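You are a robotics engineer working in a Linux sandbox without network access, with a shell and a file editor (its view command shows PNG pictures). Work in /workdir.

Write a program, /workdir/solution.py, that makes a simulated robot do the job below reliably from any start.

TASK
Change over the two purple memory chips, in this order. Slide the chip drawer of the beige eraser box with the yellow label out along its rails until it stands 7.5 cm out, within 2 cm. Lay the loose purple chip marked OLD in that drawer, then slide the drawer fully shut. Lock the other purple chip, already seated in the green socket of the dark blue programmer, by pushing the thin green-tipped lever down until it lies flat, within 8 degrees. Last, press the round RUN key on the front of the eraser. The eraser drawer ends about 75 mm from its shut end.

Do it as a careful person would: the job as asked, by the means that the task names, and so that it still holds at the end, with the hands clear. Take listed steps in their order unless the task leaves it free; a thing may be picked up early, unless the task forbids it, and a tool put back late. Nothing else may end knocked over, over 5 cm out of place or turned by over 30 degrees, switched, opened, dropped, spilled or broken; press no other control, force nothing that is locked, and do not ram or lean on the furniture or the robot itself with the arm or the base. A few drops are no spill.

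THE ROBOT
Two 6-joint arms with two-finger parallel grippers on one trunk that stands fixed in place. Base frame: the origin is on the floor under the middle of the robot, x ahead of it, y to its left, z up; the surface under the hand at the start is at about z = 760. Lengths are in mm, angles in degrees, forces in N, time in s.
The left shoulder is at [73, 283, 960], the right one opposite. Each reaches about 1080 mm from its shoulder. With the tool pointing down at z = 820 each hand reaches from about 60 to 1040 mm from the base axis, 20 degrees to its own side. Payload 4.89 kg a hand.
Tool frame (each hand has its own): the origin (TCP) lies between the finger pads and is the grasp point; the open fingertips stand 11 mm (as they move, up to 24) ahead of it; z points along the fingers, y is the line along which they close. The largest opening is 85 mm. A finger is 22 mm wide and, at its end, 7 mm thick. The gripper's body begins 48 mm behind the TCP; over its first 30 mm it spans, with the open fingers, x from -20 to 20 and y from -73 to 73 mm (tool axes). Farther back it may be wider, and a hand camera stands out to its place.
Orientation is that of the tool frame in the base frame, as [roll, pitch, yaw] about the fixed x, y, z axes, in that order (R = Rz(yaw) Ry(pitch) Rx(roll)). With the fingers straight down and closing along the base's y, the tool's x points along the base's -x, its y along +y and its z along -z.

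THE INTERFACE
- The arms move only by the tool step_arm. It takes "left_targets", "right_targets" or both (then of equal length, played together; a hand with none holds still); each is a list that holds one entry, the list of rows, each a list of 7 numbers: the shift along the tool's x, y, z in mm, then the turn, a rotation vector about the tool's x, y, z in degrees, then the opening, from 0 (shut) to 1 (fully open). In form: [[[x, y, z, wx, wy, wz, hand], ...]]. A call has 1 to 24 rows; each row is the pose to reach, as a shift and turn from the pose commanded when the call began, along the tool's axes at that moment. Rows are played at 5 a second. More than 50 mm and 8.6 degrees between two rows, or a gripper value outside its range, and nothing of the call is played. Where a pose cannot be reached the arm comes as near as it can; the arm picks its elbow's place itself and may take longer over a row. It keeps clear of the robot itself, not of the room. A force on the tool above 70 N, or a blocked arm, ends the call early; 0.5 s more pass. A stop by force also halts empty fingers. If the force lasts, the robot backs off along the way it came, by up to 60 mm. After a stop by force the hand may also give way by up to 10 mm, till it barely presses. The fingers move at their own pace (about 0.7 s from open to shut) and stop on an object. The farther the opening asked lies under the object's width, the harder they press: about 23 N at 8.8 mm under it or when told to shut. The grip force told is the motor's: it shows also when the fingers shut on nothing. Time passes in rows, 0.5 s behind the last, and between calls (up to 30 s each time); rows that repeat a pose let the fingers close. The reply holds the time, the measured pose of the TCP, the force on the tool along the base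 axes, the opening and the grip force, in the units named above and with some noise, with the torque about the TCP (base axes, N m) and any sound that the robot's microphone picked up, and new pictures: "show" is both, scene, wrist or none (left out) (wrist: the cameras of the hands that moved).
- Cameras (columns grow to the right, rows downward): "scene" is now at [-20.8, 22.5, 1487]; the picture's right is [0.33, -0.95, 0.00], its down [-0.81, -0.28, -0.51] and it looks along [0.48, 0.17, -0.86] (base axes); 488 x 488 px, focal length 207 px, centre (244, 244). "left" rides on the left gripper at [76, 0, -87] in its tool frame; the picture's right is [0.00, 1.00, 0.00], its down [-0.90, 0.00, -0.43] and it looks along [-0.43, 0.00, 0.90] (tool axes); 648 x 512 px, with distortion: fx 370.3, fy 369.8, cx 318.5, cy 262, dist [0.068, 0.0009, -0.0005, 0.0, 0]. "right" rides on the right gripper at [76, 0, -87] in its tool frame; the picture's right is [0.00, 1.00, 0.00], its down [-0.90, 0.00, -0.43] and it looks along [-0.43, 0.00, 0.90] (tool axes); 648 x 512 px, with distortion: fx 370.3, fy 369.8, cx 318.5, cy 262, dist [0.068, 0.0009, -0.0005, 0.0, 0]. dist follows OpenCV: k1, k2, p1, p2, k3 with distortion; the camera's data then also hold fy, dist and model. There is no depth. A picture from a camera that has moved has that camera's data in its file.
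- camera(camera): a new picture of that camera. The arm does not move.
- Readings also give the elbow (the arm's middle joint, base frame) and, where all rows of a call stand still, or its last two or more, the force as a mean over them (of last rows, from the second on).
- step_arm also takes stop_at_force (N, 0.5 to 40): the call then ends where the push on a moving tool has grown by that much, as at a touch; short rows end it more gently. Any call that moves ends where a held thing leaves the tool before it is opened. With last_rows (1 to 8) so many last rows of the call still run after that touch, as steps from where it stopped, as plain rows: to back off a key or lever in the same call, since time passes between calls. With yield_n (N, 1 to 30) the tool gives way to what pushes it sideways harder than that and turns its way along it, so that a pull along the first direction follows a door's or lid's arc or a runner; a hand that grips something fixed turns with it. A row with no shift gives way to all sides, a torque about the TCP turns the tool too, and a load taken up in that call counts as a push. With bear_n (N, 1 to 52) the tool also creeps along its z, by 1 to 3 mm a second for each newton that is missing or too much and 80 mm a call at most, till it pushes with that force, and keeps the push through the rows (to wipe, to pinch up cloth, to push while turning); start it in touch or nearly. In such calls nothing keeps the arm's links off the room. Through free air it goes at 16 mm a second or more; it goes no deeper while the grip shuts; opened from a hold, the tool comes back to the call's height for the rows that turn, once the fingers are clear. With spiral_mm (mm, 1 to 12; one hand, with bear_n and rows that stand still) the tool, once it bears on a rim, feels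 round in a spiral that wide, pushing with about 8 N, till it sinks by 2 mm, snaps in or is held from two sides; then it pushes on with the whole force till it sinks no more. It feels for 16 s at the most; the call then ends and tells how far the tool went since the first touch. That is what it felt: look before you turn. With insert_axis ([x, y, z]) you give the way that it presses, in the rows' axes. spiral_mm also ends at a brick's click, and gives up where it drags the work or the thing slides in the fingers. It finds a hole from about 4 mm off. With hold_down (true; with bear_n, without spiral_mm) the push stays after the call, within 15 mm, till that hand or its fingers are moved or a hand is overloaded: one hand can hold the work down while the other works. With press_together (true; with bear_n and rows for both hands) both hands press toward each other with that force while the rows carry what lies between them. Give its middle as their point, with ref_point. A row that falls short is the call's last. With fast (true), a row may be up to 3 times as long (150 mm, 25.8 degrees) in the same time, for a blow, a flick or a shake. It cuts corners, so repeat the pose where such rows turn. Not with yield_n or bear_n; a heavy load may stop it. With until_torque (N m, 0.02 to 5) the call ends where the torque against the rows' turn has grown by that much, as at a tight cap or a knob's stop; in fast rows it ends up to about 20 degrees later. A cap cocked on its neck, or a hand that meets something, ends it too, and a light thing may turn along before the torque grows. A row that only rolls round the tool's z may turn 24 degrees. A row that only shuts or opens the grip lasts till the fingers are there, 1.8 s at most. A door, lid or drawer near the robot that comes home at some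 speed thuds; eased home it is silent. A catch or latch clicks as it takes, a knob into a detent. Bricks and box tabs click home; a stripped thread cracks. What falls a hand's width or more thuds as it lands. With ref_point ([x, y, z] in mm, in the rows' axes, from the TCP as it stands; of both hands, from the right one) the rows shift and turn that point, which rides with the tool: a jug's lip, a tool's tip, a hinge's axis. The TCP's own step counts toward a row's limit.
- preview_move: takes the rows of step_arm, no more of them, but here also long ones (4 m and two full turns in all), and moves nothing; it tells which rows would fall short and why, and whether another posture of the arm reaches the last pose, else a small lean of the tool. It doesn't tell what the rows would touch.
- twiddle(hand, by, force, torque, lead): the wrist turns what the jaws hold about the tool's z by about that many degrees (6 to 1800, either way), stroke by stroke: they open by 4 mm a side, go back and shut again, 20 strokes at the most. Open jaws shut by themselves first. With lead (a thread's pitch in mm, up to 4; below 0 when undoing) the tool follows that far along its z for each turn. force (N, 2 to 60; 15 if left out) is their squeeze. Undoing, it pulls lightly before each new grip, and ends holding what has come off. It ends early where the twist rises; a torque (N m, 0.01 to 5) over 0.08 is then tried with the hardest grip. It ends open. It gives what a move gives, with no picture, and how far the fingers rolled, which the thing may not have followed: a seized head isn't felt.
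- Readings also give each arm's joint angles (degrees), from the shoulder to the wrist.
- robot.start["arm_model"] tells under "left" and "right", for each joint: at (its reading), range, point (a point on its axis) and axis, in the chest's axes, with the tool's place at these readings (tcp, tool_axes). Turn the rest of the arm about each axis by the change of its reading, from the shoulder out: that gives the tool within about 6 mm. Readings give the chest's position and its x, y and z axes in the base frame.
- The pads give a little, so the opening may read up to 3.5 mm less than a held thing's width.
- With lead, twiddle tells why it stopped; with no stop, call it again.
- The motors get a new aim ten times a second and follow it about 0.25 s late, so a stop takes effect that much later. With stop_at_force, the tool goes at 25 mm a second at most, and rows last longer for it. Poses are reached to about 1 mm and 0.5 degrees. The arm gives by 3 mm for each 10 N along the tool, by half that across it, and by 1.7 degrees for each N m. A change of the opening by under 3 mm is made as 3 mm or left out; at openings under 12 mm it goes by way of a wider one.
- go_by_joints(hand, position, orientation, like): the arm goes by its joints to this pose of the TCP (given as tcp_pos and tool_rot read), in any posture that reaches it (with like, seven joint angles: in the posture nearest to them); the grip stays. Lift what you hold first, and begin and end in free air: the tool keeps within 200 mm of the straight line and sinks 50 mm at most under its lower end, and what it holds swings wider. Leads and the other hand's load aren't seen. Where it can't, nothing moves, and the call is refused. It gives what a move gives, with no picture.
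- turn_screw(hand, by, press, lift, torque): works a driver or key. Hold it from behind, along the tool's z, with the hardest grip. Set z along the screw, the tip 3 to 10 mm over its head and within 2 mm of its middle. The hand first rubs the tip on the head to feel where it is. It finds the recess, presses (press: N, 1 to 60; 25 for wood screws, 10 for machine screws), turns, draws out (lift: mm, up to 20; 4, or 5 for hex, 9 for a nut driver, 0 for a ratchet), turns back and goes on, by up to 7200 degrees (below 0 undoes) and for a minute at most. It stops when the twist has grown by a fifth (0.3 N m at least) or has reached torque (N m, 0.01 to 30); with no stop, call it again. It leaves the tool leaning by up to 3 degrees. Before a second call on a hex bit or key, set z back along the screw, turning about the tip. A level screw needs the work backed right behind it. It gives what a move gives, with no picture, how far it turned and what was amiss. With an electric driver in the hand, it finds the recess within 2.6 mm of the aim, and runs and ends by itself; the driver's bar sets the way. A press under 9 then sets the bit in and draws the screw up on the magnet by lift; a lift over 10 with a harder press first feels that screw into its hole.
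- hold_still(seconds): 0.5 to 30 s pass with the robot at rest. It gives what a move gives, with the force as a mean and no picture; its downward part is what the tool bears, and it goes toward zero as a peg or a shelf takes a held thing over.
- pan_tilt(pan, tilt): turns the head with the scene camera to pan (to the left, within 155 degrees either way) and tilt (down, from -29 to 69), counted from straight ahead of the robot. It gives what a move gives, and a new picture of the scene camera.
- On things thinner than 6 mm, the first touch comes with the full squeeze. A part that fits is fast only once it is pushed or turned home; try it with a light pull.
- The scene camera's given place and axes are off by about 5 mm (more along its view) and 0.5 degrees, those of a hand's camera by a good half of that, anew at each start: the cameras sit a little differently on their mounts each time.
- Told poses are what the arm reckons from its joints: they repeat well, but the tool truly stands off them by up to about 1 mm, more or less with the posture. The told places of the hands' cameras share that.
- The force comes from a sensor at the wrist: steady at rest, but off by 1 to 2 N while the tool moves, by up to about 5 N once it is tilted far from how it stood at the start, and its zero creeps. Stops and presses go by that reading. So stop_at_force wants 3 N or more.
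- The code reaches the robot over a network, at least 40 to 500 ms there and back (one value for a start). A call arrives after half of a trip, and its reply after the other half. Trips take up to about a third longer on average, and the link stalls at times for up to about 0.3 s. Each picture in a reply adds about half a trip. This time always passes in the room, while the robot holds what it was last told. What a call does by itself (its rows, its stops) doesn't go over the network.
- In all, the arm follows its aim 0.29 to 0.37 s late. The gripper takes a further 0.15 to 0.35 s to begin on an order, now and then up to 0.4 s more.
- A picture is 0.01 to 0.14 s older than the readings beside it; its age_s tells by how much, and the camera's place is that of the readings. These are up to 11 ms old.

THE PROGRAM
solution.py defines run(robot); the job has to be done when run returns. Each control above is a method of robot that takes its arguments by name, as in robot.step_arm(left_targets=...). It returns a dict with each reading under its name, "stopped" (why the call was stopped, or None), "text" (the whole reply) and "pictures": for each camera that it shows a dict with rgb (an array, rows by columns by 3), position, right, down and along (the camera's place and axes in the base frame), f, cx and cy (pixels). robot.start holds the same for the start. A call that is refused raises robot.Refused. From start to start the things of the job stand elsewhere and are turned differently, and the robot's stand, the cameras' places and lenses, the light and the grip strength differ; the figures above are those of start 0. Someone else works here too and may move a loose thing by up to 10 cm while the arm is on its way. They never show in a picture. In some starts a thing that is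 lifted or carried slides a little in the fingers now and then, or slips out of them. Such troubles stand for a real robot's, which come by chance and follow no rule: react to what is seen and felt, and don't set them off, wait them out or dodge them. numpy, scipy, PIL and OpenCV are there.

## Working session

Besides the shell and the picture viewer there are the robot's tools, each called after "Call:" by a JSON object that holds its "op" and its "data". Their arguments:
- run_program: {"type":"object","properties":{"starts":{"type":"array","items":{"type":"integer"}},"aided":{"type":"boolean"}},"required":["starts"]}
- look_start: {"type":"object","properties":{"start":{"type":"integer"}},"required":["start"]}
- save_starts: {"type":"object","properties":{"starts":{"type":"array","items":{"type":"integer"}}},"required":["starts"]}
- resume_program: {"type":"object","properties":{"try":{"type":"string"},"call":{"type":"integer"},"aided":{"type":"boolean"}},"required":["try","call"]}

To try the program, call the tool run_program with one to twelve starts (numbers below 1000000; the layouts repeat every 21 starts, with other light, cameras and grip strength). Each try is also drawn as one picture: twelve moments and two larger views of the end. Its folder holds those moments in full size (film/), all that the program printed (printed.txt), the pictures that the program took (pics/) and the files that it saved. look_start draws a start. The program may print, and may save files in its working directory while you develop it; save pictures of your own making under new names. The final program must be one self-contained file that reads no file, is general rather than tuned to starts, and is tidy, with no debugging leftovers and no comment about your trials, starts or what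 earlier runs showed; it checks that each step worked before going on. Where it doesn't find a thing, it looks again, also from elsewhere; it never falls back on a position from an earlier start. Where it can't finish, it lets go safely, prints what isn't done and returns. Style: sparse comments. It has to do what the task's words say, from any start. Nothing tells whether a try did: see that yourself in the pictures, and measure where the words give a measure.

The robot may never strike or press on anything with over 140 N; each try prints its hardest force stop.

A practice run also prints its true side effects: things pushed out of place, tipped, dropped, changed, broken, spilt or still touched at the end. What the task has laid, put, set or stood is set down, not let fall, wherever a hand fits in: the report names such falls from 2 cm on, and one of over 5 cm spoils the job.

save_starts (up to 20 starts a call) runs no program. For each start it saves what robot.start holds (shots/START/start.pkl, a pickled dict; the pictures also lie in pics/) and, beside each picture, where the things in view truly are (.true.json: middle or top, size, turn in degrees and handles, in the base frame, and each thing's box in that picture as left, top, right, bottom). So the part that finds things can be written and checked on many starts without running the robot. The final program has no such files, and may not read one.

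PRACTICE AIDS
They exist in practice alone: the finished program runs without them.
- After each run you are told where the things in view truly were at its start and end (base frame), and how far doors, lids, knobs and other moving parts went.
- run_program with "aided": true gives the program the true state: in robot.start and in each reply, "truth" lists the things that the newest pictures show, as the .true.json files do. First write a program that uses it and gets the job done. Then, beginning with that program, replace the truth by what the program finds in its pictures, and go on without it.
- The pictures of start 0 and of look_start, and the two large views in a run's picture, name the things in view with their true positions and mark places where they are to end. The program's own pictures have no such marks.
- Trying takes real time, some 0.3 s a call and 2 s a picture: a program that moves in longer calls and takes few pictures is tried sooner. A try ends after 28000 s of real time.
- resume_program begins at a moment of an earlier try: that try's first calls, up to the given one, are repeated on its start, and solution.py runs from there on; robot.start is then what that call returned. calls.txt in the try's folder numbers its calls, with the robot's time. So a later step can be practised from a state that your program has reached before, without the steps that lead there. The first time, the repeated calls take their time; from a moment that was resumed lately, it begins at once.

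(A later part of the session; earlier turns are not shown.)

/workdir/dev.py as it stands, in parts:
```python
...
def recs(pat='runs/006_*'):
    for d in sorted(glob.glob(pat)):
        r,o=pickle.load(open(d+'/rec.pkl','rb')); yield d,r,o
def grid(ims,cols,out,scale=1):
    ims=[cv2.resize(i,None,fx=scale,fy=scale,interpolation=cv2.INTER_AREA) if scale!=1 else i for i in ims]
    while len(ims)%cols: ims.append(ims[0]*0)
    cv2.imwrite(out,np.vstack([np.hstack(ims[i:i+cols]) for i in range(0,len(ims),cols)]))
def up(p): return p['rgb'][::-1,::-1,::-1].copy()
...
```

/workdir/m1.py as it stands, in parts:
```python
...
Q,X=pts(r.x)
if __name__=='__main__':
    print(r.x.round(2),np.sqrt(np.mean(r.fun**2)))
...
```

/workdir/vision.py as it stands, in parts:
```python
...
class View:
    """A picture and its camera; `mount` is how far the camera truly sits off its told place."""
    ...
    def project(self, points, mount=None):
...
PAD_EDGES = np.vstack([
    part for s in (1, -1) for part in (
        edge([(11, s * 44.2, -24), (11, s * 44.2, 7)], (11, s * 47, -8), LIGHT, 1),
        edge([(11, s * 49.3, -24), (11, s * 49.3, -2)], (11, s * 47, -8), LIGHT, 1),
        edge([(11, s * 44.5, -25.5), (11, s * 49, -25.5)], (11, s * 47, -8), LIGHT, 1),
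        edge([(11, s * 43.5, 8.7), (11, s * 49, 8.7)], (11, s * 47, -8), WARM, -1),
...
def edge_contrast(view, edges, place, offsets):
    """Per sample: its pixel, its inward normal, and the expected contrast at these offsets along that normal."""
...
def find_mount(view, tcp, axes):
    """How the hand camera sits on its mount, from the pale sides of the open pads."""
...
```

```bash
cd /workdir && cat base.py && echo ------- && cat dev.py && echo ------- && cat ev.py && echo ------ && cat solution.py && ls runs
```

```text
import numpy as np, cv2
from scipy.spatial.transform import Rotation as Rot
DOWN=np.diag([-1.,1,-1])
def tool(yaw=0,tilt=0,roll=0):
    return Rot.from_euler('ZY',[yaw,-tilt],degrees=True).as_matrix()@DOWN@Rot.from_euler('z',roll,degrees=True).as_matrix()
class Arm:
    def __init__(s,robot):
        s.r=robot; s.last=robot.start; s.open=min(1,s.last['right_width']/85)
    @property
    def p(s): return np.array(s.last['right_tcp_pos'],float)
    @property
    def R(s): return Rot.from_euler('xyz',s.last['right_tool_rot'],degrees=True).as_matrix()
    @property
    def F(s): return np.array(s.last['right_wrist_force'],float)
    def move(s,p=None,R=None,mm=None,step=40,turn=8,show='none',hold=0,**kw):
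        p=s.p if p is None else np.array(p,float); R=s.R if R is None else R
        if mm is not None: s.open=float(np.clip(mm/85,0,1))
        while True:
            p0,R0=s.p,s.R
            d=R0.T@(p-p0); w=Rot.from_matrix(R0.T@R).as_rotvec(degrees=True)
            n=int(max(1,np.ceil(np.linalg.norm(d)/step),np.ceil(np.linalg.norm(w)/turn)))
            rows=[[*(d*k/n),*(w*k/n),s.open] for k in range(1,n+1)]
            rows+=[rows[-1]]*hold
            more=n>24
            rows=[[float(x) for x in r] for r in rows[:24]]
            s.last=s.r.step_arm(right_targets=[rows],show='none' if more else show,**kw)
            if not more or s.last['stopped']: break
        print('move',np.round(p,1),'->',s.last['right_tcp_pos'],s.last['right_tool_rot'],'F',s.last['right_wrist_force'],'w',s.last['right_width'],s.last['right_grip_force'],'stop',s.last['stopped'],'t',s.last['time_s'])
        return s.last
-------
import pickle,json,glob,cv2,numpy as np
from scipy.spatial.transform import Rotation as Rot
def start(i): return pickle.load(open(f'shots/{i}/start.pkl','rb'))
def truth(i):
    T={}
    for f in glob.glob(f'shots/{i}/pics/*.true.json'):
        for t in json.load(open(f))['things']: T[t['name']]=t
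    return T
def off(i): return np.array(truth(i)['eraser drawer']['handles'][0])-[752,130,784]
def KD(p): return np.array([[p['f'],0,p['cx']],[0,p.get('fy',p['f']),p['cy']],[0,0,1.]]), np.array(p.get('dist',[0,0,0,0,0]),float)
def Rc(p): return np.array([p['right'],p['down'],p['along']],float)
def ray(p,u,v):
    K,D=KD(p); x=cv2.undistortPoints(np.array([[[u,v]]],float),K,D)[0,0]
    d=Rc(p).T@np.array([x[0],x[1],1]); return d/np.linalg.norm(d)
def hit(p,u,v,p0,n=(0,0,1)):
    d=ray(p,u,v); o=np.array(p['position'],float); n=np.array(n,float)
    if np.isscalar(p0): p0=n*p0
    return o+d*((np.array(p0)-o)@n)/(d@n)
def proj(p,X):
    K,D=KD(p); Xc=(np.atleast_2d(X)-np.array(p['position']))@Rc(p).T
    return cv2.projectPoints(Xc.reshape(-1,1,3).astype(float),np.zeros(3),np.zeros(3),K,D)[0].reshape(-1,2)
def loadpic(path):
    p=json.load(open(path[:-4]+'.json')); p['rgb']=cv2.imread(path)[:,:,::-1].copy(); return p
def tri(obs):
    A=np.zeros((3,3));b=np.zeros(3)
    for p,u,v in obs:
        d=ray(p,u,v);M=np.eye(3)-np.outer(d,d);A+=M;b+=M@np.array(p['position'])
    return np.linalg.solve(A,b)
def recs(pat='runs/006_*'):
    for d in sorted(glob.glob(pat)):
        r,o=pickle.load(open(d+'/rec.pkl','rb')); yield d,r,o
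def grid(ims,cols,out,scale=1):
    ims=[cv2.resize(i,None,fx=scale,fy=scale,interpolation=cv2.INTER_AREA) if scale!=1 else i for i in ims]
    while len(ims)%cols: ims.append(ims[0]*0)
    cv2.imwrite(out,np.vstack([np.hstack(ims[i:i+cols]) for i in range(0,len(ims),cols)]))
def up(p): return p['rgb'][::-1,::-1,::-1].copy()
def rect(p,o,a,b,ra,rb,s=6,g=.6,step=10):
    A,B=np.meshgrid(np.arange(ra[0],ra[1],np.sign(ra[1]-ra[0])/s),np.arange(rb[0],rb[1],np.sign(rb[1]-rb[0])/s))
    W=np.array(o)+A[...,None]*np.array(a)+B[...,None]*np.array(b)
    m=proj(p,W.reshape(-1,3)).reshape(*A.shape,2).astype(np.float32)
    im=cv2.remap(p['rgb'][:,:,::-1].copy(),m,None,cv2.INTER_CUBIC)
    im=(255*(im/255.)**g).astype(np.uint8)
    for t in range(min(ra),max(ra)+1):
        if t%step==0: x=int(abs(t-ra[0])*s); cv2.putText(im,str(t),(x-10,12),0,.4,(0,255,0),1)
    for t in range(min(rb),max(rb)+1):
        if t%step==0:
            y=int(abs(t-rb[0])*s); cv2.putText(im,str(t),(0,y+4),0,.4,(0,255,0),1)
            for u in range(min(ra),max(ra)+1):
                if u%step==0: cv2.circle(im,(int(abs(u-ra[0])*s),y),1,(0,255,0),-1)
    return im
def fix(p,x):
    q=dict(p); R=Rc(p); q['position']=np.array(p['position'])+R.T@x[:3]
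    R2=Rot.from_rotvec(x[3:6],degrees=True).as_matrix().T@R
    q['right'],q['down'],q['along']=R2; return q
-------
from dev import recs,grid,up,start
import vision as V, numpy as np, time, sys, cv2
np.set_printoptions(precision=1,suppress=True,linewidth=200)
for d,r,o in recs():
    D={}
    for x in r: D.setdefault(x[0],x)
    t=time.time()
    x=D['C']; m,sh=V.find_mount(V.View(x[1]),x[3],x[4]); print(d[9:],'mount',m.round(2),'%.2f'%sh,'%.1fs'%(time.time()-t),end=' | ')
    x=D['P']; m2,sh=V.find_mount(V.View(x[1]),x[3],x[4]); print(m2-m,'%.2f'%sh)
    for tag in ['S','E30','E75','E75c','E0']:
        x=D[tag]; v=V.View(x[1],m); T={t['name']:t for t in x[2]}
        f,sh=V.find_eraser(v,760); out,s2=V.find_drawer(v,f) if sh>.3 else (0,0)
        print('  ',tag,f.origin-o-[812,130,760],'%.1f %.2f'%(f.yaw,sh),'out %.1f (%.1f) %.2f'%(out,T['eraser drawer']['now'],s2),end=';')
    print()
    for tag in ['C','P','P88']:
        x=D[tag]; v=V.View(x[1],m); T={t['name']:t for t in x[2]}
        f,sh=V.find_programmer(v,760)
        print('  ',tag,f.origin-o-[645,40,760],'%.1f %.2f'%(V.wrap(f.yaw),sh),'lever',V.find_lever(v,f),end=';')
    print()
    for x in r:
        if x[0] in 'CNG':
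            v=V.View(x[1],m); c=[t for t in x[2] if t['name']=='used memory chip'][0]
            cs=V.find_chips(v,760)
            print('  ',x[0],len(cs),*([(cs[0][0]-c['centre'])[:2],'%.0f'%V.wrap(cs[0][1]-c['yaw']-90,180),sum(np.linalg.norm(k[0]-c['centre'])>8 for k in cs)] if cs else []),end=';')
    print()
------
import numpy as np, cv2
from scipy.spatial.transform import Rotation as Rot
DOWN=np.diag([-1.,1,-1])
def tool(yaw=0,tilt=0,roll=0):
    return Rot.from_euler('ZY',[yaw,-tilt],degrees=True).as_matrix()@DOWN@Rot.from_euler('z',roll,degrees=True).as_matrix()
class Arm:
    def __init__(s,robot):
        s.r=robot; s.last=robot.start; s.open=min(1,s.last['right_width']/85)
    @property
    def p(s): return np.array(s.last['right_tcp_pos'],float)
    @property
    def R(s): return Rot.from_euler('xyz',s.last['right_tool_rot'],degrees=True).as_matrix()
    @property
    def F(s): return np.array(s.last['right_wrist_force'],float)
    def move(s,p=None,R=None,mm=None,step=40,turn=8,show='none',hold=0,**kw):
        p=s.p if p is None else np.array(p,float); R=s.R if R is None else R
        if mm is not None: s.open=float(np.clip(mm/85,0,1))
        while True:
            p0,R0=s.p,s.R
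            d=R0.T@(p-p0); w=Rot.from_matrix(R0.T@R).as_rotvec(degrees=True)
            n=int(max(1,np.ceil(np.linalg.norm(d)/step),np.ceil(np.linalg.norm(w)/turn)))
            rows=[[*(d*k/n),*(w*k/n),s.open] for k in range(1,n+1)]
            rows+=[rows[-1]]*hold
            more=n>24
            rows=[[float(x) for x in r] for r in rows[:24]]
            s.last=s.r.step_arm(right_targets=[rows],show='none' if more else show,**kw)
            if not more or s.last['stopped']: break
        print('move',np.round(p,1),'->',s.last['right_tcp_pos'],s.last['right_tool_rot'],'F',s.last['right_wrist_force'],'w',s.last['right_width'],s.last['right_grip_force'],'stop',s.last['stopped'],'t',s.last['time_s'])
        return s.last
import sys,pickle
def run(robot):
    sys.stdout=open('log.txt','w')
    a=Arm(robot); rec=[]; T={}
    def upd():
        T.update({t['name']:t for t in a.last.get('truth',[])})
    def look(tag,*k,**kw):
        a.move(*k,show='wrist',hold=2,**kw); upd()
        rec.append((tag,a.last['pictures']['right'],a.last['truth'],a.p,a.R,a.last['right_width']))
        print('LOOK',tag,T['used memory chip']['centre'],T['used memory chip']['yaw'],T['used memory chip']['tilt'])
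    upd()
    o=np.array(T['eraser drawer']['handles'][0])-[752,130,784]
    try:
        p=a.p; p[2]=1000
        look('S',p,tool(25,15))
        look('C',o+[446,20,973],tool(0,0))
        look('P',o+[625,50,865],tool(0,15))
        R=tool(0,30); E=(o+[745,120,910],tool(0,27))
        look('E30',*E)
        a.move(o+[740,130,830],R,mm=76)
        a.move(o+[756,130,792],R,step=8)
        a.move(mm=45,hold=4)
        a.move(o+[711,130,792],R,step=5)
        a.move(mm=76,hold=3)
        a.move(o+[700,130,830],R)
        look('E75',*E,mm=85)
        def tcp(low,G): return np.array(low)-G@[11,0,24.2]
        for attempt in range(3):
            a.move(o+[560,50,900],tool(0,15))
            look('C',o+[446,20,973],tool(0,0),mm=85)
            for k in range(3):
                c=np.array(T['used memory chip']['centre']); yaw=T['used memory chip']['yaw']+90
                yaw=(yaw+40)%180-40
                G=tool(yaw,20)
                f=np.array([np.cos(np.radians(yaw)),np.sin(np.radians(yaw)),0])
                a.move(tcp(o+[510,50,850],G),G)
                look('N',tcp([*c[:2],830]-10*f,G),G,mm=60)
                if np.linalg.norm(c-T['used memory chip']['centre'])<2: break
            look('G',tcp([*c[:2],785]-4*f,G),G,mm=34)
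            a.move(tcp([*c[:2],761.5]-4*f,G),G,step=4)
            a.move(mm=0,hold=4)
            if a.last['right_width']<10: 
                a.move(a.p+[0,0,80],mm=34); continue
            look('H',a.p+[0,0,68])
            if a.last['right_width']<10: continue
            a.move(tcp(o+[510,50,830],G),G)
            G=tool(0,20)
            if a.last['right_width']<10: continue
            a.move(tcp(o+[590,120,830],G),G)
            if a.last['right_width']<10: continue
            look('H2',tcp(o+[770,130,830],G),G)
            if a.last['right_width']<10: continue
            a.move(tcp(o+[770,130,780],G),G)
            a.move(tcp(o+[770,130,764],G),G,stop_at_force=3,step=2)
            a.move(mm=30,hold=3)
            a.move(tcp(o+[770,130,840],G),G)
            break
        look('E75c',*E,mm=85)
        a.move(o+[700,130,830],R,mm=76)
        a.move(o+[711,130,792],R,step=8)
        a.move(mm=45,hold=4)
        a.move(o+[780,130,792],R,step=5)
        a.move(o+[787,130,792],R,step=1)
        a.move(mm=76,hold=3)
        a.move(o+[765,130,830],R)
        look('E0',*E,mm=85)
        D=tool(0,0)
        a.move(o+[600,78,860],D,mm=0,hold=3)
        for ang in [48,70,92]:
            t=np.radians(ang)
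            a.move(o+[623-27*np.sin(t)-2,78,794+27*np.cos(t)+4.5+24],D,step=2,hold=2)
        a.move(o+[600,78,860],D)
        look('P88',o+[625,50,865],tool(0,15),mm=85)
    finally:
        pickle.dump((rec,o),open('rec.pkl','wb'))
        sys.stdout.flush()
003_start0
004_start17
005_start17
006_start1
006_start10
006_start15
006_start20
006_start26
006_start3
006_start34
006_start8
```

```bash
cd /workdir && python3 - <<'E'
from dev import *
ims=[]
for d,r,o in recs('runs/006_start1'):
    for x in r:
        im=up(x[1]); cv2.putText(im,x[0],(5,25),0,.9,(0,255,0),2); ims.append(im)
    print([x[0] for x in r])
grid(ims[:12],4,'v/s.png',.6)
import pprint
pprint.pprint(r[3][2],width=200,compact=True)
E
nproc; free -g
```

```text
['S', 'C', 'P', 'E30', 'E75', 'C', 'N', 'G', 'H', 'H2', 'E75c', 'E0', 'P88']
[{'axis': [-1.0, 0.0, 0.0], 'centre': [935.0, 80.0, 773.0], 'handles': [[852.0, 80.0, 784.0]], 'moves': 'slides', 'name': 'eraser drawer', 'now': 30.0, 'shut_open': [0.0, 85.0]},
 {'centre': [500.0, -148.0, 763.0], 'foot_top_z': [760.0, 767.0], 'name': 'used memory chip', 'size': [16.0, 36.0, 7.0], 'tilt': 0, 'yaw': 125.0},
 {'name': 'eraser tray', 'size': [92.0, 68.0], 'top': [920.0, 80.0, 769.0], 'yaw': -90.0},
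 {'axis': [0.0, -1.0, 0.0],
  'centre': [705.0, 28.0, 809.0],
  'handles': [[702.0, 28.0, 811.0]],
  'moves': 'turns',
  'name': 'socket lever',
  'now': 50.0,
  'pivot': [723.0, 28.0, 794.0],
  'shut_open': [0.0, 88.0]},
 {'axis': [1.0, 0.0, 0.0], 'centre': [909.0, 38.0, 824.0], 'handles': [[906.0, 38.0, 824.0]], 'moves': 'slides', 'name': 'eraser start key', 'now': -0.0, 'shut_open': [0.0, 2.0]},
 {'centre': [745.0, 12.0, 799.0], 'foot_top_z': [796.0, 803.0], 'name': 'blank memory chip', 'size': [16.0, 36.0, 7.0], 'tilt': 0, 'yaw': -90.0},
 {'centre': [990.0, 80.0, 803.0], 'foot_top_z': [760.0, 846.0], 'name': 'chip eraser', 'size': [140.0, 160.0, 86.0], 'tilt': 0, 'yaw': -90.0},
 {'axis': [0.0, 0.0, -1.0], 'centre': [755.0, -38.0, 789.0], 'handles': [[755.0, -38.0, 791.0]], 'moves': 'slides', 'name': 'blank check key', 'now': -0.0, 'shut_open': [0.0, 2.0]},
 {'centre': [745.0, -10.0, 779.0], 'foot_top_z': [760.0, 799.0], 'name': 'chip programmer', 'size': [100.0, 90.0, 39.0], 'tilt': 0, 'yaw': -90.0},
 {'centre': [848.0, -52.0, 766.0], 'corners': [[887.0, -81.0, 772.0], [790.0, -30.0, 772.0], [790.0, -30.0, 772.0], [888.0, -94.0, 774.0]], 'name': 'programmer cable', 'top_z': 774.0},
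 {'axis': [0.0, 0.0, -1.0], 'centre': [723.0, -38.0, 789.0], 'handles': [[723.0, -38.0, 791.0]], 'moves': 'slides', 'name': 'write key', 'now': -0.0, 'shut_open': [0.0, 2.0]},
 {'axis': [1.0, 0.0, 0.0], 'centre': [827.0, -125.0, 790.0], 'handles': [[824.0, -125.0, 790.0]], 'moves': 'slides', 'name': 'terminal power key', 'now': -0.0, 'shut_open': [0.0, 2.0]},
 {'axis': [0.0, 0.0, -1.0], 'centre': [619.0, 168.0, 795.0], 'handles': [[619.0, 168.0, 798.0]], 'moves': 'slides', 'name': 'desk lamp switch', 'now': -0.0, 'shut_open': [0.0, 2.0]},
 {'centre': [894.0, -194.0, 835.0], 'foot_top_z': [760.0, 910.0], 'name': 'serial terminal', 'size': [200.0, 132.0, 150.0], 'tilt': 0, 'yaw': -90.0},
 {'centre': [945.0, 254.0, 706.0], 'corners': [[1175.0, 280.0, 860.0], [1175.0, 280.0, 860.0], [643.0, 220.0, 772.0], [643.0, 220.0, 772.0]], 'name': 'desk lamp cord', 'top_z': 860.0},
 {'axis': [0.0, 0.0, 1.0],
  'centre': [703.0, 129.0, 1172.0],
  'handles': [[814.0, 37.0, 1290.0]],
  'moves': 'turns',
  'name': 'lamp arm',
  'now': 50.0,
  'pivot': [619.0, 200.0, 820.0],
  'shut_open': [0.0, 50.0]}]
2
               total        used        free      shared  buff/cache   available
Mem:               3           0           3           0           0           3
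Swap:              0           0           0
```

View /workdir/v/s.png

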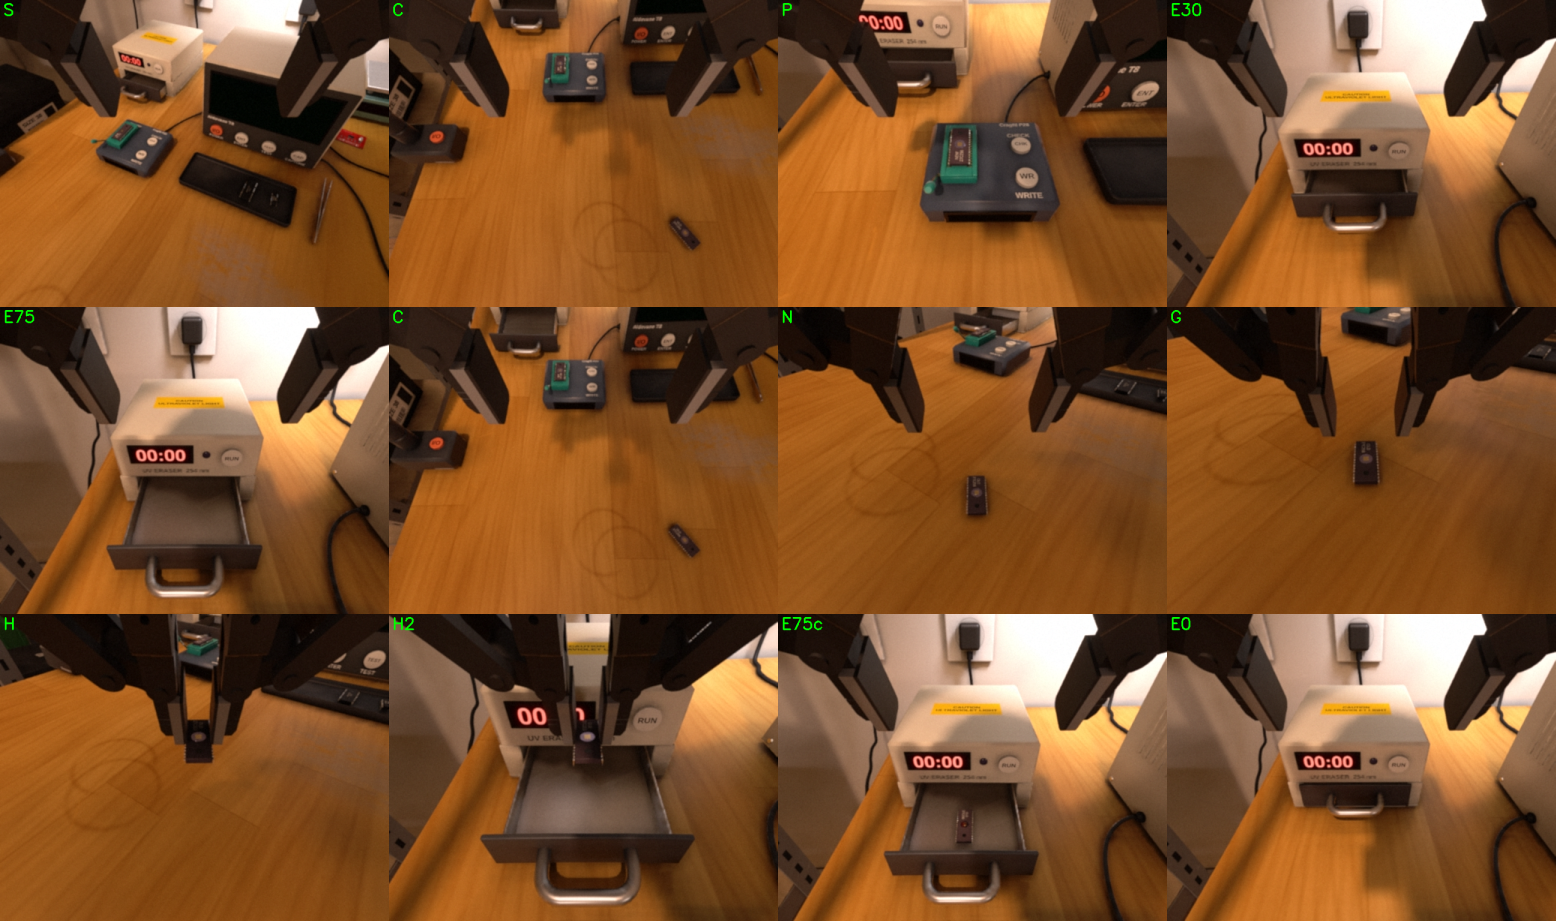

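```bash
cd /workdir && cat > ov.py <<'E'
from dev import *
import vision as V
def draw(v,pts,s=2,box=None,g=.6):
    im=cv2.resize(v.picture['rgb'][:,:,::-1],None,fx=s,fy=s,interpolation=cv2.INTER_CUBIC)
    im=(255*(im/255.)**g).astype(np.uint8)
    px=v.project(pts)
    for u in px: cv2.circle(im,tuple(((u+.5)*s-.5).round().astype(int)),1,(0,255,0),-1)
    if box is not None:
        c=px.mean(0) if len(box)==2 else np.array(box[2:]); x0=int(max(0,(c[0]-box[0]/2)*s)); y0=int(max(0,(c[1]-box[1]/2)*s))
        o=np.zeros((box[1]*s,box[0]*s,3),np.uint8); q=im[y0:y0+box[1]*s,x0:x0+box[0]*s]; o[:q.shape[0],:q.shape[1]]=q; im=o
    return im[::-1,::-1].copy()
E
python3 - <<'E'
from ov import *
ims=[]
for d,r,o in list(recs())[:4]:
    D={}
    for x in r: D.setdefault(x[0],x)
    for tag in 'CP':
        x=D[tag]; m,sh=V.find_mount(V.View(x[1]),x[3],x[4]); v=V.View(x[1],m); print(m.round(2),sh)
        P=x[3]+V.PAD_EDGES[:,:3]@x[4].T; n=len(P)//2
        ims.append(draw(v,P[:n],3,(120,130))); ims.append(draw(v,P[n:],3,(120,130)))
grid(ims,4,'v/s.png')
E
```

```text
[ 0.85  1.83  2.26 -0.01  0.05  0.19] 0.8536585365853658
[ 0.71  1.68  2.24 -0.01  0.02  0.11] 0.8658536585365854
[-1.33  2.45  1.16  0.19 -0.02 -0.13] 0.8536585365853658
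[-0.88  1.15  4.1   0.03 -0.02  0.01] 0.8048780487804879
[-1.12  0.21 -1.45  0.16  0.08 -0.07] 0.8048780487804879
[-1.16  0.12 -1.38  0.04  0.01 -0.02] 0.8292682926829268
[ 1.51 -1.05  5.72 -0.05  0.03  0.92] 0.8658536585365854
[ 0.84  0.12  4.45 -0.04  0.01  0.03] 0.9390243902439024
```

View /workdir/v/s.png

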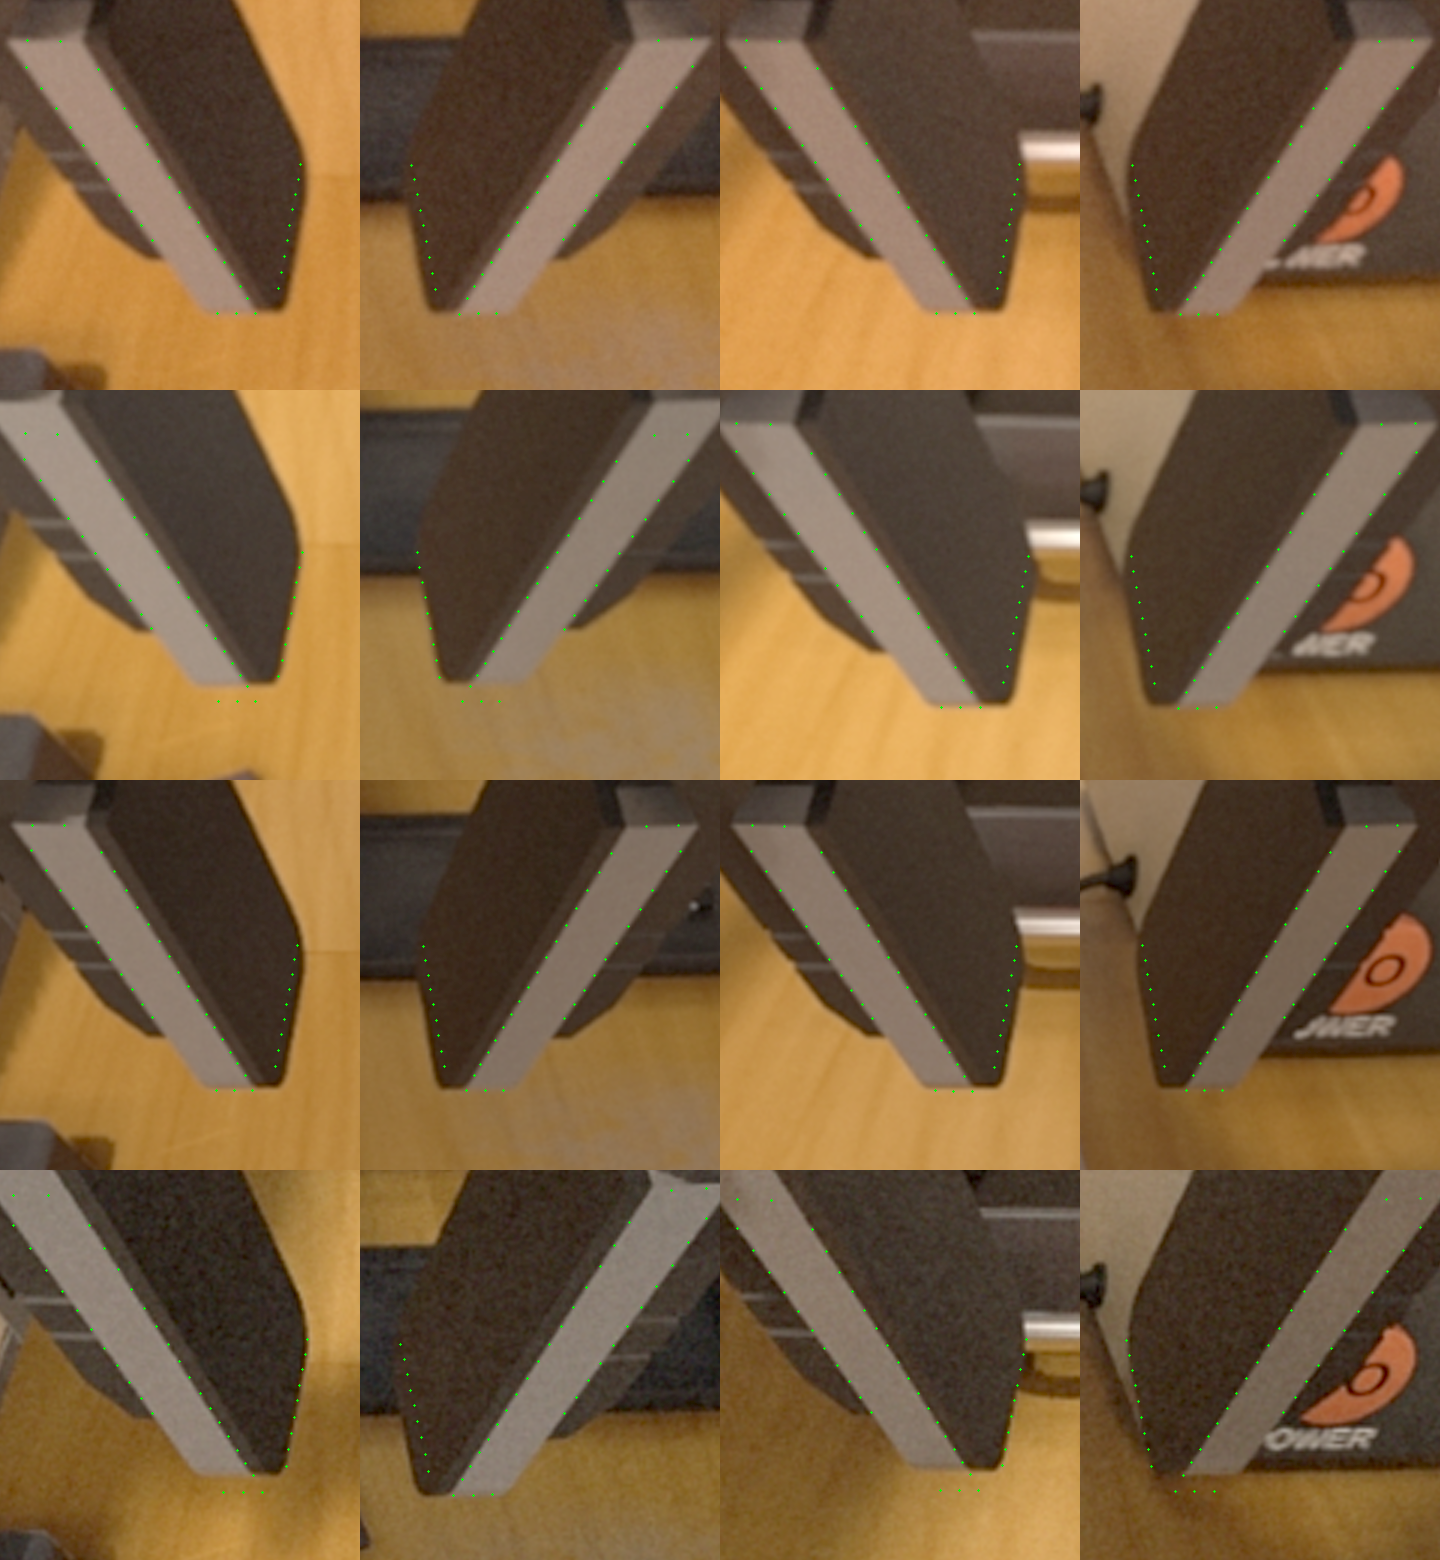

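```bash
cd /workdir && cat > bundle.py <<'E'
from ov import *
import pickle,sys
from scipy.optimize import least_squares
from scipy.sparse import lil_matrix
LIGHT,WARM,GREEN=range(3)
def edge(corners,inside,ch,sg,n):
    rows=[];c=np.array(corners,float)
    ns=n if isinstance(n,(list,tuple)) else [n]*(len(c)-1)
    for a,b,n in zip(c,c[1:],ns):
        t=(np.arange(n)[:,None]+.5)/n; p=a+(b-a)*t
        rows.append(np.c_[p,p+(b-a)/np.linalg.norm(b-a),np.tile([*inside,ch,sg],(n,1))])
    return np.vstack(rows)
def obl(m,a,b,ch,sg,n):
    m,a,b=map(np.array,(m,a,b)); return edge([m+i*a+j*b for i,j in ((1,1),(1,-1),(-1,-1),(-1,1),(1,1))],m,ch,sg,n)
def disc(m,a,b,ch,sg):
    t=np.linspace(0,2*np.pi,17); return edge(m+np.outer(np.cos(t),a)+np.outer(np.sin(t),b),m,ch,sg,1)
P0=dict(pi=44.2,po=49.3,pt=-25.5,pe=8.7,pf=42.4,px=11,
 lx=70,lz=87,lw=40,lh=15,ly=0, dx=-1,dy=24,dz=66,dw=30,dh=11, ex=-2,ey=-18,ez=66,er=4, sx=0,sz=40,
 fx=-3,fz=5,fw=58,hx=-34,hz=24,tx=-1,tz=39,
 k1=-22,k2=10,ky=-28,kz=30,kr=8, sl=35,sr=9,sf=26.5,st=37,sn=-26.5,snz=27,bf=43,bn=-45)
SD=dict(px=.3,lz=1,dx=2,ex=2,sx=2,fx=2,hz=1,tx=2,kz=1,st=1,snz=1)
def models(q):
    class p: pass
    p=type('p',(),q)
    pad=[e for s in (1,-1) for e in (
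        edge([(p.px,s*p.pi,-24),(p.px,s*p.pi,7)],(11,s*47,-8),LIGHT,1,12),
        edge([(p.px,s*p.po,-24),(p.px,s*p.po,-2)],(11,s*47,-8),LIGHT,1,10),
        edge([(p.px,s*44.7,p.pt),(p.px,s*48.8,p.pt)],(11,s*47,-8),LIGHT,1,10),
        edge([(p.px,s*44,p.pe),(p.px,s*49,p.pe)],(11,s*47,-8),WARM,-1,10),
        edge([(9,s*p.pf,p.pe),(-9,s*p.pf,p.pe)],(0,s*p.pf,-8),WARM,-1,9))]
    er=[obl((p.lx,p.ly,p.lz),(0,p.lw,0),(p.lh,0,0),WARM,1,[15,40,15,40]),
        obl((p.dx,p.dy,p.dz),(0,p.dw,0),(0,0,p.dh),LIGHT,-1,[11,30,11,30]),
        disc((p.ex,p.ey,p.ez),(0,p.er,0),(0,0,p.er),LIGHT,-1),
        edge([(p.sx,-46,p.sz),(p.sx,46,p.sz)],(0,0,60),LIGHT,1,46)]
    dr=[e for s in (1,-1) for e in (
        edge([(p.fx,s*33,p.fz),(p.fx,s*56,p.fz)],(-3,0,22),LIGHT,-1,11),
        edge([(p.fx,s*p.fw,7),(p.fx,s*p.fw,37)],(-3,0,22),LIGHT,-1,15),
        edge([(p.hx,0,p.hz),(p.hx,s*17,p.hz)],(-10,0,24),WARM,-1,9))]
    pr=[disc((p.k1,p.ky,p.kz),(p.kr,0,0),(0,p.kr,0),LIGHT,1),disc((p.k2,p.ky,p.kz),(p.kr,0,0),(0,p.kr,0),LIGHT,1),
        edge([(-26,p.sl,p.st),(p.sf,p.sl,p.st),(p.sf,p.sr,p.st),(-26,p.sr,p.st)],(0,22,34),GREEN,1,[26,13,26]),
        edge([(p.sn,10,p.snz),(p.sn,34,p.snz)],(0,22,34),GREEN,1,12),
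        edge([(p.bf,-42,27),(p.bf,5,27)],(0,0,27),WARM,-1,24),edge([(p.bn,-42,0),(p.bn,30,0)],(0,0,27),WARM,-1,36)]
    return {k:np.vstack(v) for k,v in dict(pad=pad,er=er,dr=dr,pr=pr).items()}
if __name__=='__main__':
    keys=list(P0); x0=np.array([P0[k] for k in keys],float); sd=np.array([SD.get(k,4) for k in keys])
    M=models(P0); V.PAD_EDGES=M['pad']
    obs=[];mounts=[]
    for i,(d,r,o) in enumerate(recs()):
        D={}
        for x in r: D.setdefault(x[0],x)
        ms=[V.find_mount(V.View(D[t][1]),D[t][3],D[t][4])[0] for t in ('C','P','E30','S')]
        print(d,np.round(np.array(ms)[:,:3],1).tolist()); mounts.append(np.r_[np.median(ms,0)[:3],0,0,0])
        for tag,x in D.items():
            v=V.View(x[1]); T={t['name']:t for t in x[2]}
            if tag in('C','P','E30','S'): obs.append((i,v,'pad',x[3],x[4],tag))
            if tag in('S','E30','E75','E0'):
                obs.append((i,v,'er',o+[811,130,760],np.eye(3),tag))
                if tag!='S': obs.append((i,v,'dr',o+[811-T['eraser drawer']['now'],130,760],np.eye(3),tag))
            if tag in('S','C','P'): obs.append((i,v,'pr',o+[645,40,760],np.eye(3),tag))
    X=np.r_[x0,np.ravel(mounts)]; n=len(x0)
    for reach in (8,5,3,3,2):
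        M=models(dict(zip(keys,X[:n]))); A=[]
        for i,v,k,p,R,tag in obs:
            offs=np.arange(-reach,reach+.1,.25); m=X[n+6*i:n+6*i+6]
            px,nm,rise=V.edge_contrast(v,M[k],lambda q:v.project(p+q@R.T,m),offs)
            b=(rise*(1-.4*np.abs(offs)/reach)).argmax(1) if reach>3 else rise.argmax(1)
            A.append((px+nm*offs[b,None],nm,(rise[np.arange(len(b)),b]>1)&(np.abs(offs[b])<reach)))
        def res(X,parts=False):
            M=models(dict(zip(keys,X[:n]))); out=[]
            for (i,v,k,p,R,tag),(t,nm,ok) in zip(obs,A):
                g=np.sum((v.project(p+M[k][:,:3]@R.T,X[n+6*i:n+6*i+6])-t)*nm,1); out.append(np.where(ok,g,9) if parts else g[ok])
            if parts: return out
            return np.concatenate(out+[(X[:n]-x0)/sd,(X[n:].reshape(-1,6)/[3,3,3,.2,.2,.2]).ravel()])
        X=least_squares(res,X,loss='soft_l1' if reach>4 else 'cauchy',f_scale=max(.6,reach/5),max_nfev=12).x
        print(reach,np.median(np.abs(res(X))))
    q=dict(zip(keys,X[:n].round(1).tolist())); print(q); print(X[n:].reshape(-1,6).round(2))
    S={}
    for ob,g in zip(obs,res(X,True)): S.setdefault((ob[2],ob[5]),[]).append(round(float(np.mean(abs(g)<1.2)),2))
    for k in S: print(k,S[k])
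    pickle.dump((q,X[n:].reshape(-1,6)),open('bundle.pkl','wb'))
E
time python3 bundle.py
```

```text
runs/006_start1 [[0.9, 1.8, 2.3], [0.7, 1.7, 2.3], [-0.0, 2.2, 2.2], [-0.2, 1.6, 2.3]]
runs/006_start10 [[-1.2, 1.1, 3.8], [-0.9, 1.2, 4.1], [-1.1, 1.8, 3.6], [-1.0, 0.8, 3.7]]
runs/006_start15 [[-1.0, 0.5, -1.4], [-1.2, 0.6, -1.4], [-1.5, 1.2, -1.6], [-1.1, 0.5, -1.3]]
runs/006_start20 [[0.4, -1.9, 7.1], [0.7, -1.1, 7.1], [0.2, -1.7, 7.0], [-0.0, -1.6, 7.3]]
runs/006_start26 [[2.2, -2.8, 4.3], [-0.8, -4.0, 4.5], [1.6, -2.1, 4.2], [2.3, -2.4, 4.5]]
runs/006_start3 [[-2.6, -0.7, 5.1], [-2.7, -0.5, 5.4], [-2.6, -0.7, 5.3], [-2.4, -0.2, 5.3]]
runs/006_start34 [[-0.2, -0.7, 3.2], [0.0, -0.7, 3.2], [-0.5, -1.0, 3.7], [-0.7, -0.5, 3.3]]
runs/006_start8 [[0.9, 0.7, -4.4], [1.2, 0.7, -4.5], [1.1, 0.7, -4.2], [1.1, 0.7, -4.6]]
8 0.3974187095895316
5 0.2264866930239386
3 0.35332795807540984
3 0.2960768426835692
2 0.2791365970170716
{'pi': 42.9, 'po': 47.9, 'pt': -25.4, 'pe': 7.6, 'pf': 40.1, 'px': 16.0, 'lx': 73.5, 'lz': 81.5, 'lw': 40.0, 'lh': 15.5, 'ly': -0.3, 'dx': -1.8, 'dy': 25.1, 'dz': 61.3, 'dw': 31.0, 'dh': 11.0, 'ex': -2.2, 'ey': -18.2, 'ez': 61.4, 'er': 4.0, 'sx': 0.1, 'sz': 32.1, 'fx': -6.4, 'fz': 1.9, 'fw': 57.6, 'hx': -34.4, 'hz': 21.6, 'tx': -1.0, 'tz': 39.0, 'k1': -24.0, 'k2': 8.1, 'ky': -28.6, 'kz': 26.6, 'kr': 8.3, 'sl': 35.1, 'sr': 8.5, 'sf': 26.4, 'st': 33.3, 'sn': -28.3, 'snz': 24.7, 'bf': 34.9, 'bn': -47.3}
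[[ 0.94 -2.27  2.61 -0.1  -0.07  0.3 ]
 [-1.02 -2.46  3.79  0.26  0.01  0.03]
 [-1.25 -3.09 -1.31  0.44  0.15  0.05]
 [ 0.54 -5.32  7.54 -0.19  0.01 -0.14]
 [ 1.72 -6.46  4.66 -0.02  0.19 -0.14]
 [-2.64 -4.65  5.72 -0.37  0.13  0.01]
 [-0.16 -4.65  3.48 -0.22  0.09  0.49]
 [ 0.78 -2.98 -3.97  0.07  0.14 -0.14]]
('pad', 'S') [0.74, 0.68, 0.85, 0.71, 0.61, 0.69, 0.69, 0.75]
('er', 'S') [1.0, 1.0, 0.47, 1.0, 0.99, 0.58, 1.0, 0.87]
('pr', 'S') [0.98, 0.9, 0.98, 0.96, 0.8, 0.88, 0.99, 0.69]
('pad', 'C') [0.84, 0.84, 0.85, 0.84, 0.83, 0.77, 0.82, 0.84]
('pr', 'C') [1.0, 1.0, 1.0, 1.0, 1.0, 1.0, 1.0, 1.0]
('pad', 'P') [0.89, 0.8, 0.89, 0.72, 0.85, 0.88, 0.87, 0.86]
('pr', 'P') [0.99, 0.99, 0.99, 1.0, 1.0, 1.0, 1.0, 0.99]
('pad', 'E30') [0.68, 0.8, 0.84, 0.75, 0.79, 0.74, 0.72, 0.75]
('er', 'E30') [1.0, 1.0, 1.0, 1.0, 1.0, 1.0, 1.0, 1.0]
('dr', 'E30') [0.97, 0.94, 0.86, 0.9, 0.83, 0.83, 0.96, 0.91]
('er', 'E75') [1.0, 1.0, 1.0, 1.0, 1.0, 1.0, 1.0, 1.0]
('dr', 'E75') [1.0, 0.74, 0.94, 0.89, 0.91, 0.89, 0.99, 0.93]
('er', 'E0') [0.55, 1.0, 0.61, 1.0, 0.99, 0.93, 1.0, 1.0]
('dr', 'E0') [0.57, 0.93, 0.81, 1.0, 0.81, 0.77, 0.97, 0.96]
real	1m13.508s
user	1m16.752s
sys	0m1.075s
```

```bash
cd /workdir && python3 - <<'E'
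s=open('bundle.py').read()
s=s.replace("return np.concatenate(out+[(X[:n]-x0)/sd,(X[n:].reshape(-1,6)/[3,3,3,.2,.2,.2]).ravel()])",
"pri=np.r_[(X[:n]-x0)/sd,(X[n:].reshape(-1,6)/[3,3,3,.2,.2,.2]).ravel()]*3\n            return np.concatenate(out+[np.tile(pri,100)/10])")
s=s.replace("SD=dict(px=.3,lz=1,dx=2,ex=2,sx=2,fx=2,hz=1,tx=2,kz=1,st=1,snz=1)","SD=dict(px=.1,lz=.3,dx=2,ex=2,sx=2,fx=2,hz=1,tx=2,kz=.3,k1=.3,k2=.3,ky=.3,st=1,snz=1)").replace("lz=87","lz=86.2").replace("kz=30","kz=30.7")
s=s.replace("if tag in('S','E30','E75','E0'):","if tag in('S','E30','E75'):").replace("print(reach,np.median(np.abs(res(X))))","print(reach,np.median(np.abs(np.concatenate(res(X,True)))))")
open('bundle.py','w').write(s)
E
time python3 bundle.py | tail -n +9
```

```text
8 0.40845243544255566
5 0.23654925209325825
3 0.3873329771725909
3 0.459819432174996
2 0.28462877962030947
{'pi': 44.0, 'po': 49.1, 'pt': -25.9, 'pe': 8.0, 'pf': 41.1, 'px': 11.0, 'lx': 73.2, 'lz': 86.0, 'lw': 39.6, 'lh': 15.4, 'ly': -0.5, 'dx': -1.0, 'dy': 24.7, 'dz': 65.6, 'dw': 30.8, 'dh': 10.9, 'ex': -1.4, 'ey': -18.2, 'ez': 65.7, 'er': 4.0, 'sx': 0.7, 'sz': 36.9, 'fx': -3.2, 'fz': 3.7, 'fw': 58.2, 'hx': -31.9, 'hz': 24.6, 'tx': -1.0, 'tz': 39.0, 'k1': -22.0, 'k2': 9.9, 'ky': -28.3, 'kz': 30.6, 'kr': 8.2, 'sl': 34.7, 'sr': 8.5, 'sf': 27.8, 'st': 37.4, 'sn': -25.3, 'snz': 27.3, 'bf': 41.0, 'bn': -43.1}
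[[ 0.92  1.68  2.33 -0.15 -0.08  0.22]
 [-1.08  1.43  3.53  0.21  0.05  0.03]
 [-1.25  0.77 -1.59  0.38  0.12  0.01]
 [ 0.51 -1.53  7.29 -0.23  0.01 -0.15]
 [ 1.79 -2.64  4.48 -0.09  0.19 -0.13]
 [-2.67 -0.75  5.56 -0.43  0.14 -0.01]
 [-0.24 -0.76  3.15 -0.25  0.1   0.43]
 [ 0.82  0.91 -4.35  0.03  0.13 -0.15]]
('pad', 'S') [0.81, 0.72, 0.96, 0.81, 0.65, 0.84, 0.68, 0.83]
('er', 'S') [1.0, 1.0, 0.46, 1.0, 1.0, 0.57, 1.0, 0.87]
('pr', 'S') [0.98, 0.89, 1.0, 0.98, 0.81, 0.99, 0.99, 0.7]
('pad', 'C') [0.97, 0.96, 0.96, 0.92, 0.94, 0.77, 0.89, 0.97]
('pr', 'C') [1.0, 1.0, 1.0, 1.0, 1.0, 1.0, 1.0, 1.0]
('pad', 'P') [0.99, 0.9, 0.99, 0.74, 0.97, 0.98, 0.99, 0.99]
('pr', 'P') [0.99, 0.99, 0.99, 1.0, 1.0, 1.0, 0.99, 0.99]
('pad', 'E30') [0.71, 0.89, 0.89, 0.75, 0.89, 0.86, 0.85, 0.88]
('er', 'E30') [1.0, 1.0, 1.0, 1.0, 1.0, 1.0, 1.0, 1.0]
('dr', 'E30') [0.94, 0.89, 0.94, 0.91, 0.89, 0.93, 0.97, 0.94]
('er', 'E75') [1.0, 1.0, 1.0, 1.0, 1.0, 1.0, 1.0, 1.0]
('dr', 'E75') [1.0, 0.73, 0.96, 0.9, 0.94, 0.89, 1.0, 0.94]
real	1m12.166s
user	1m15.824s
sys	0m0.919s
```

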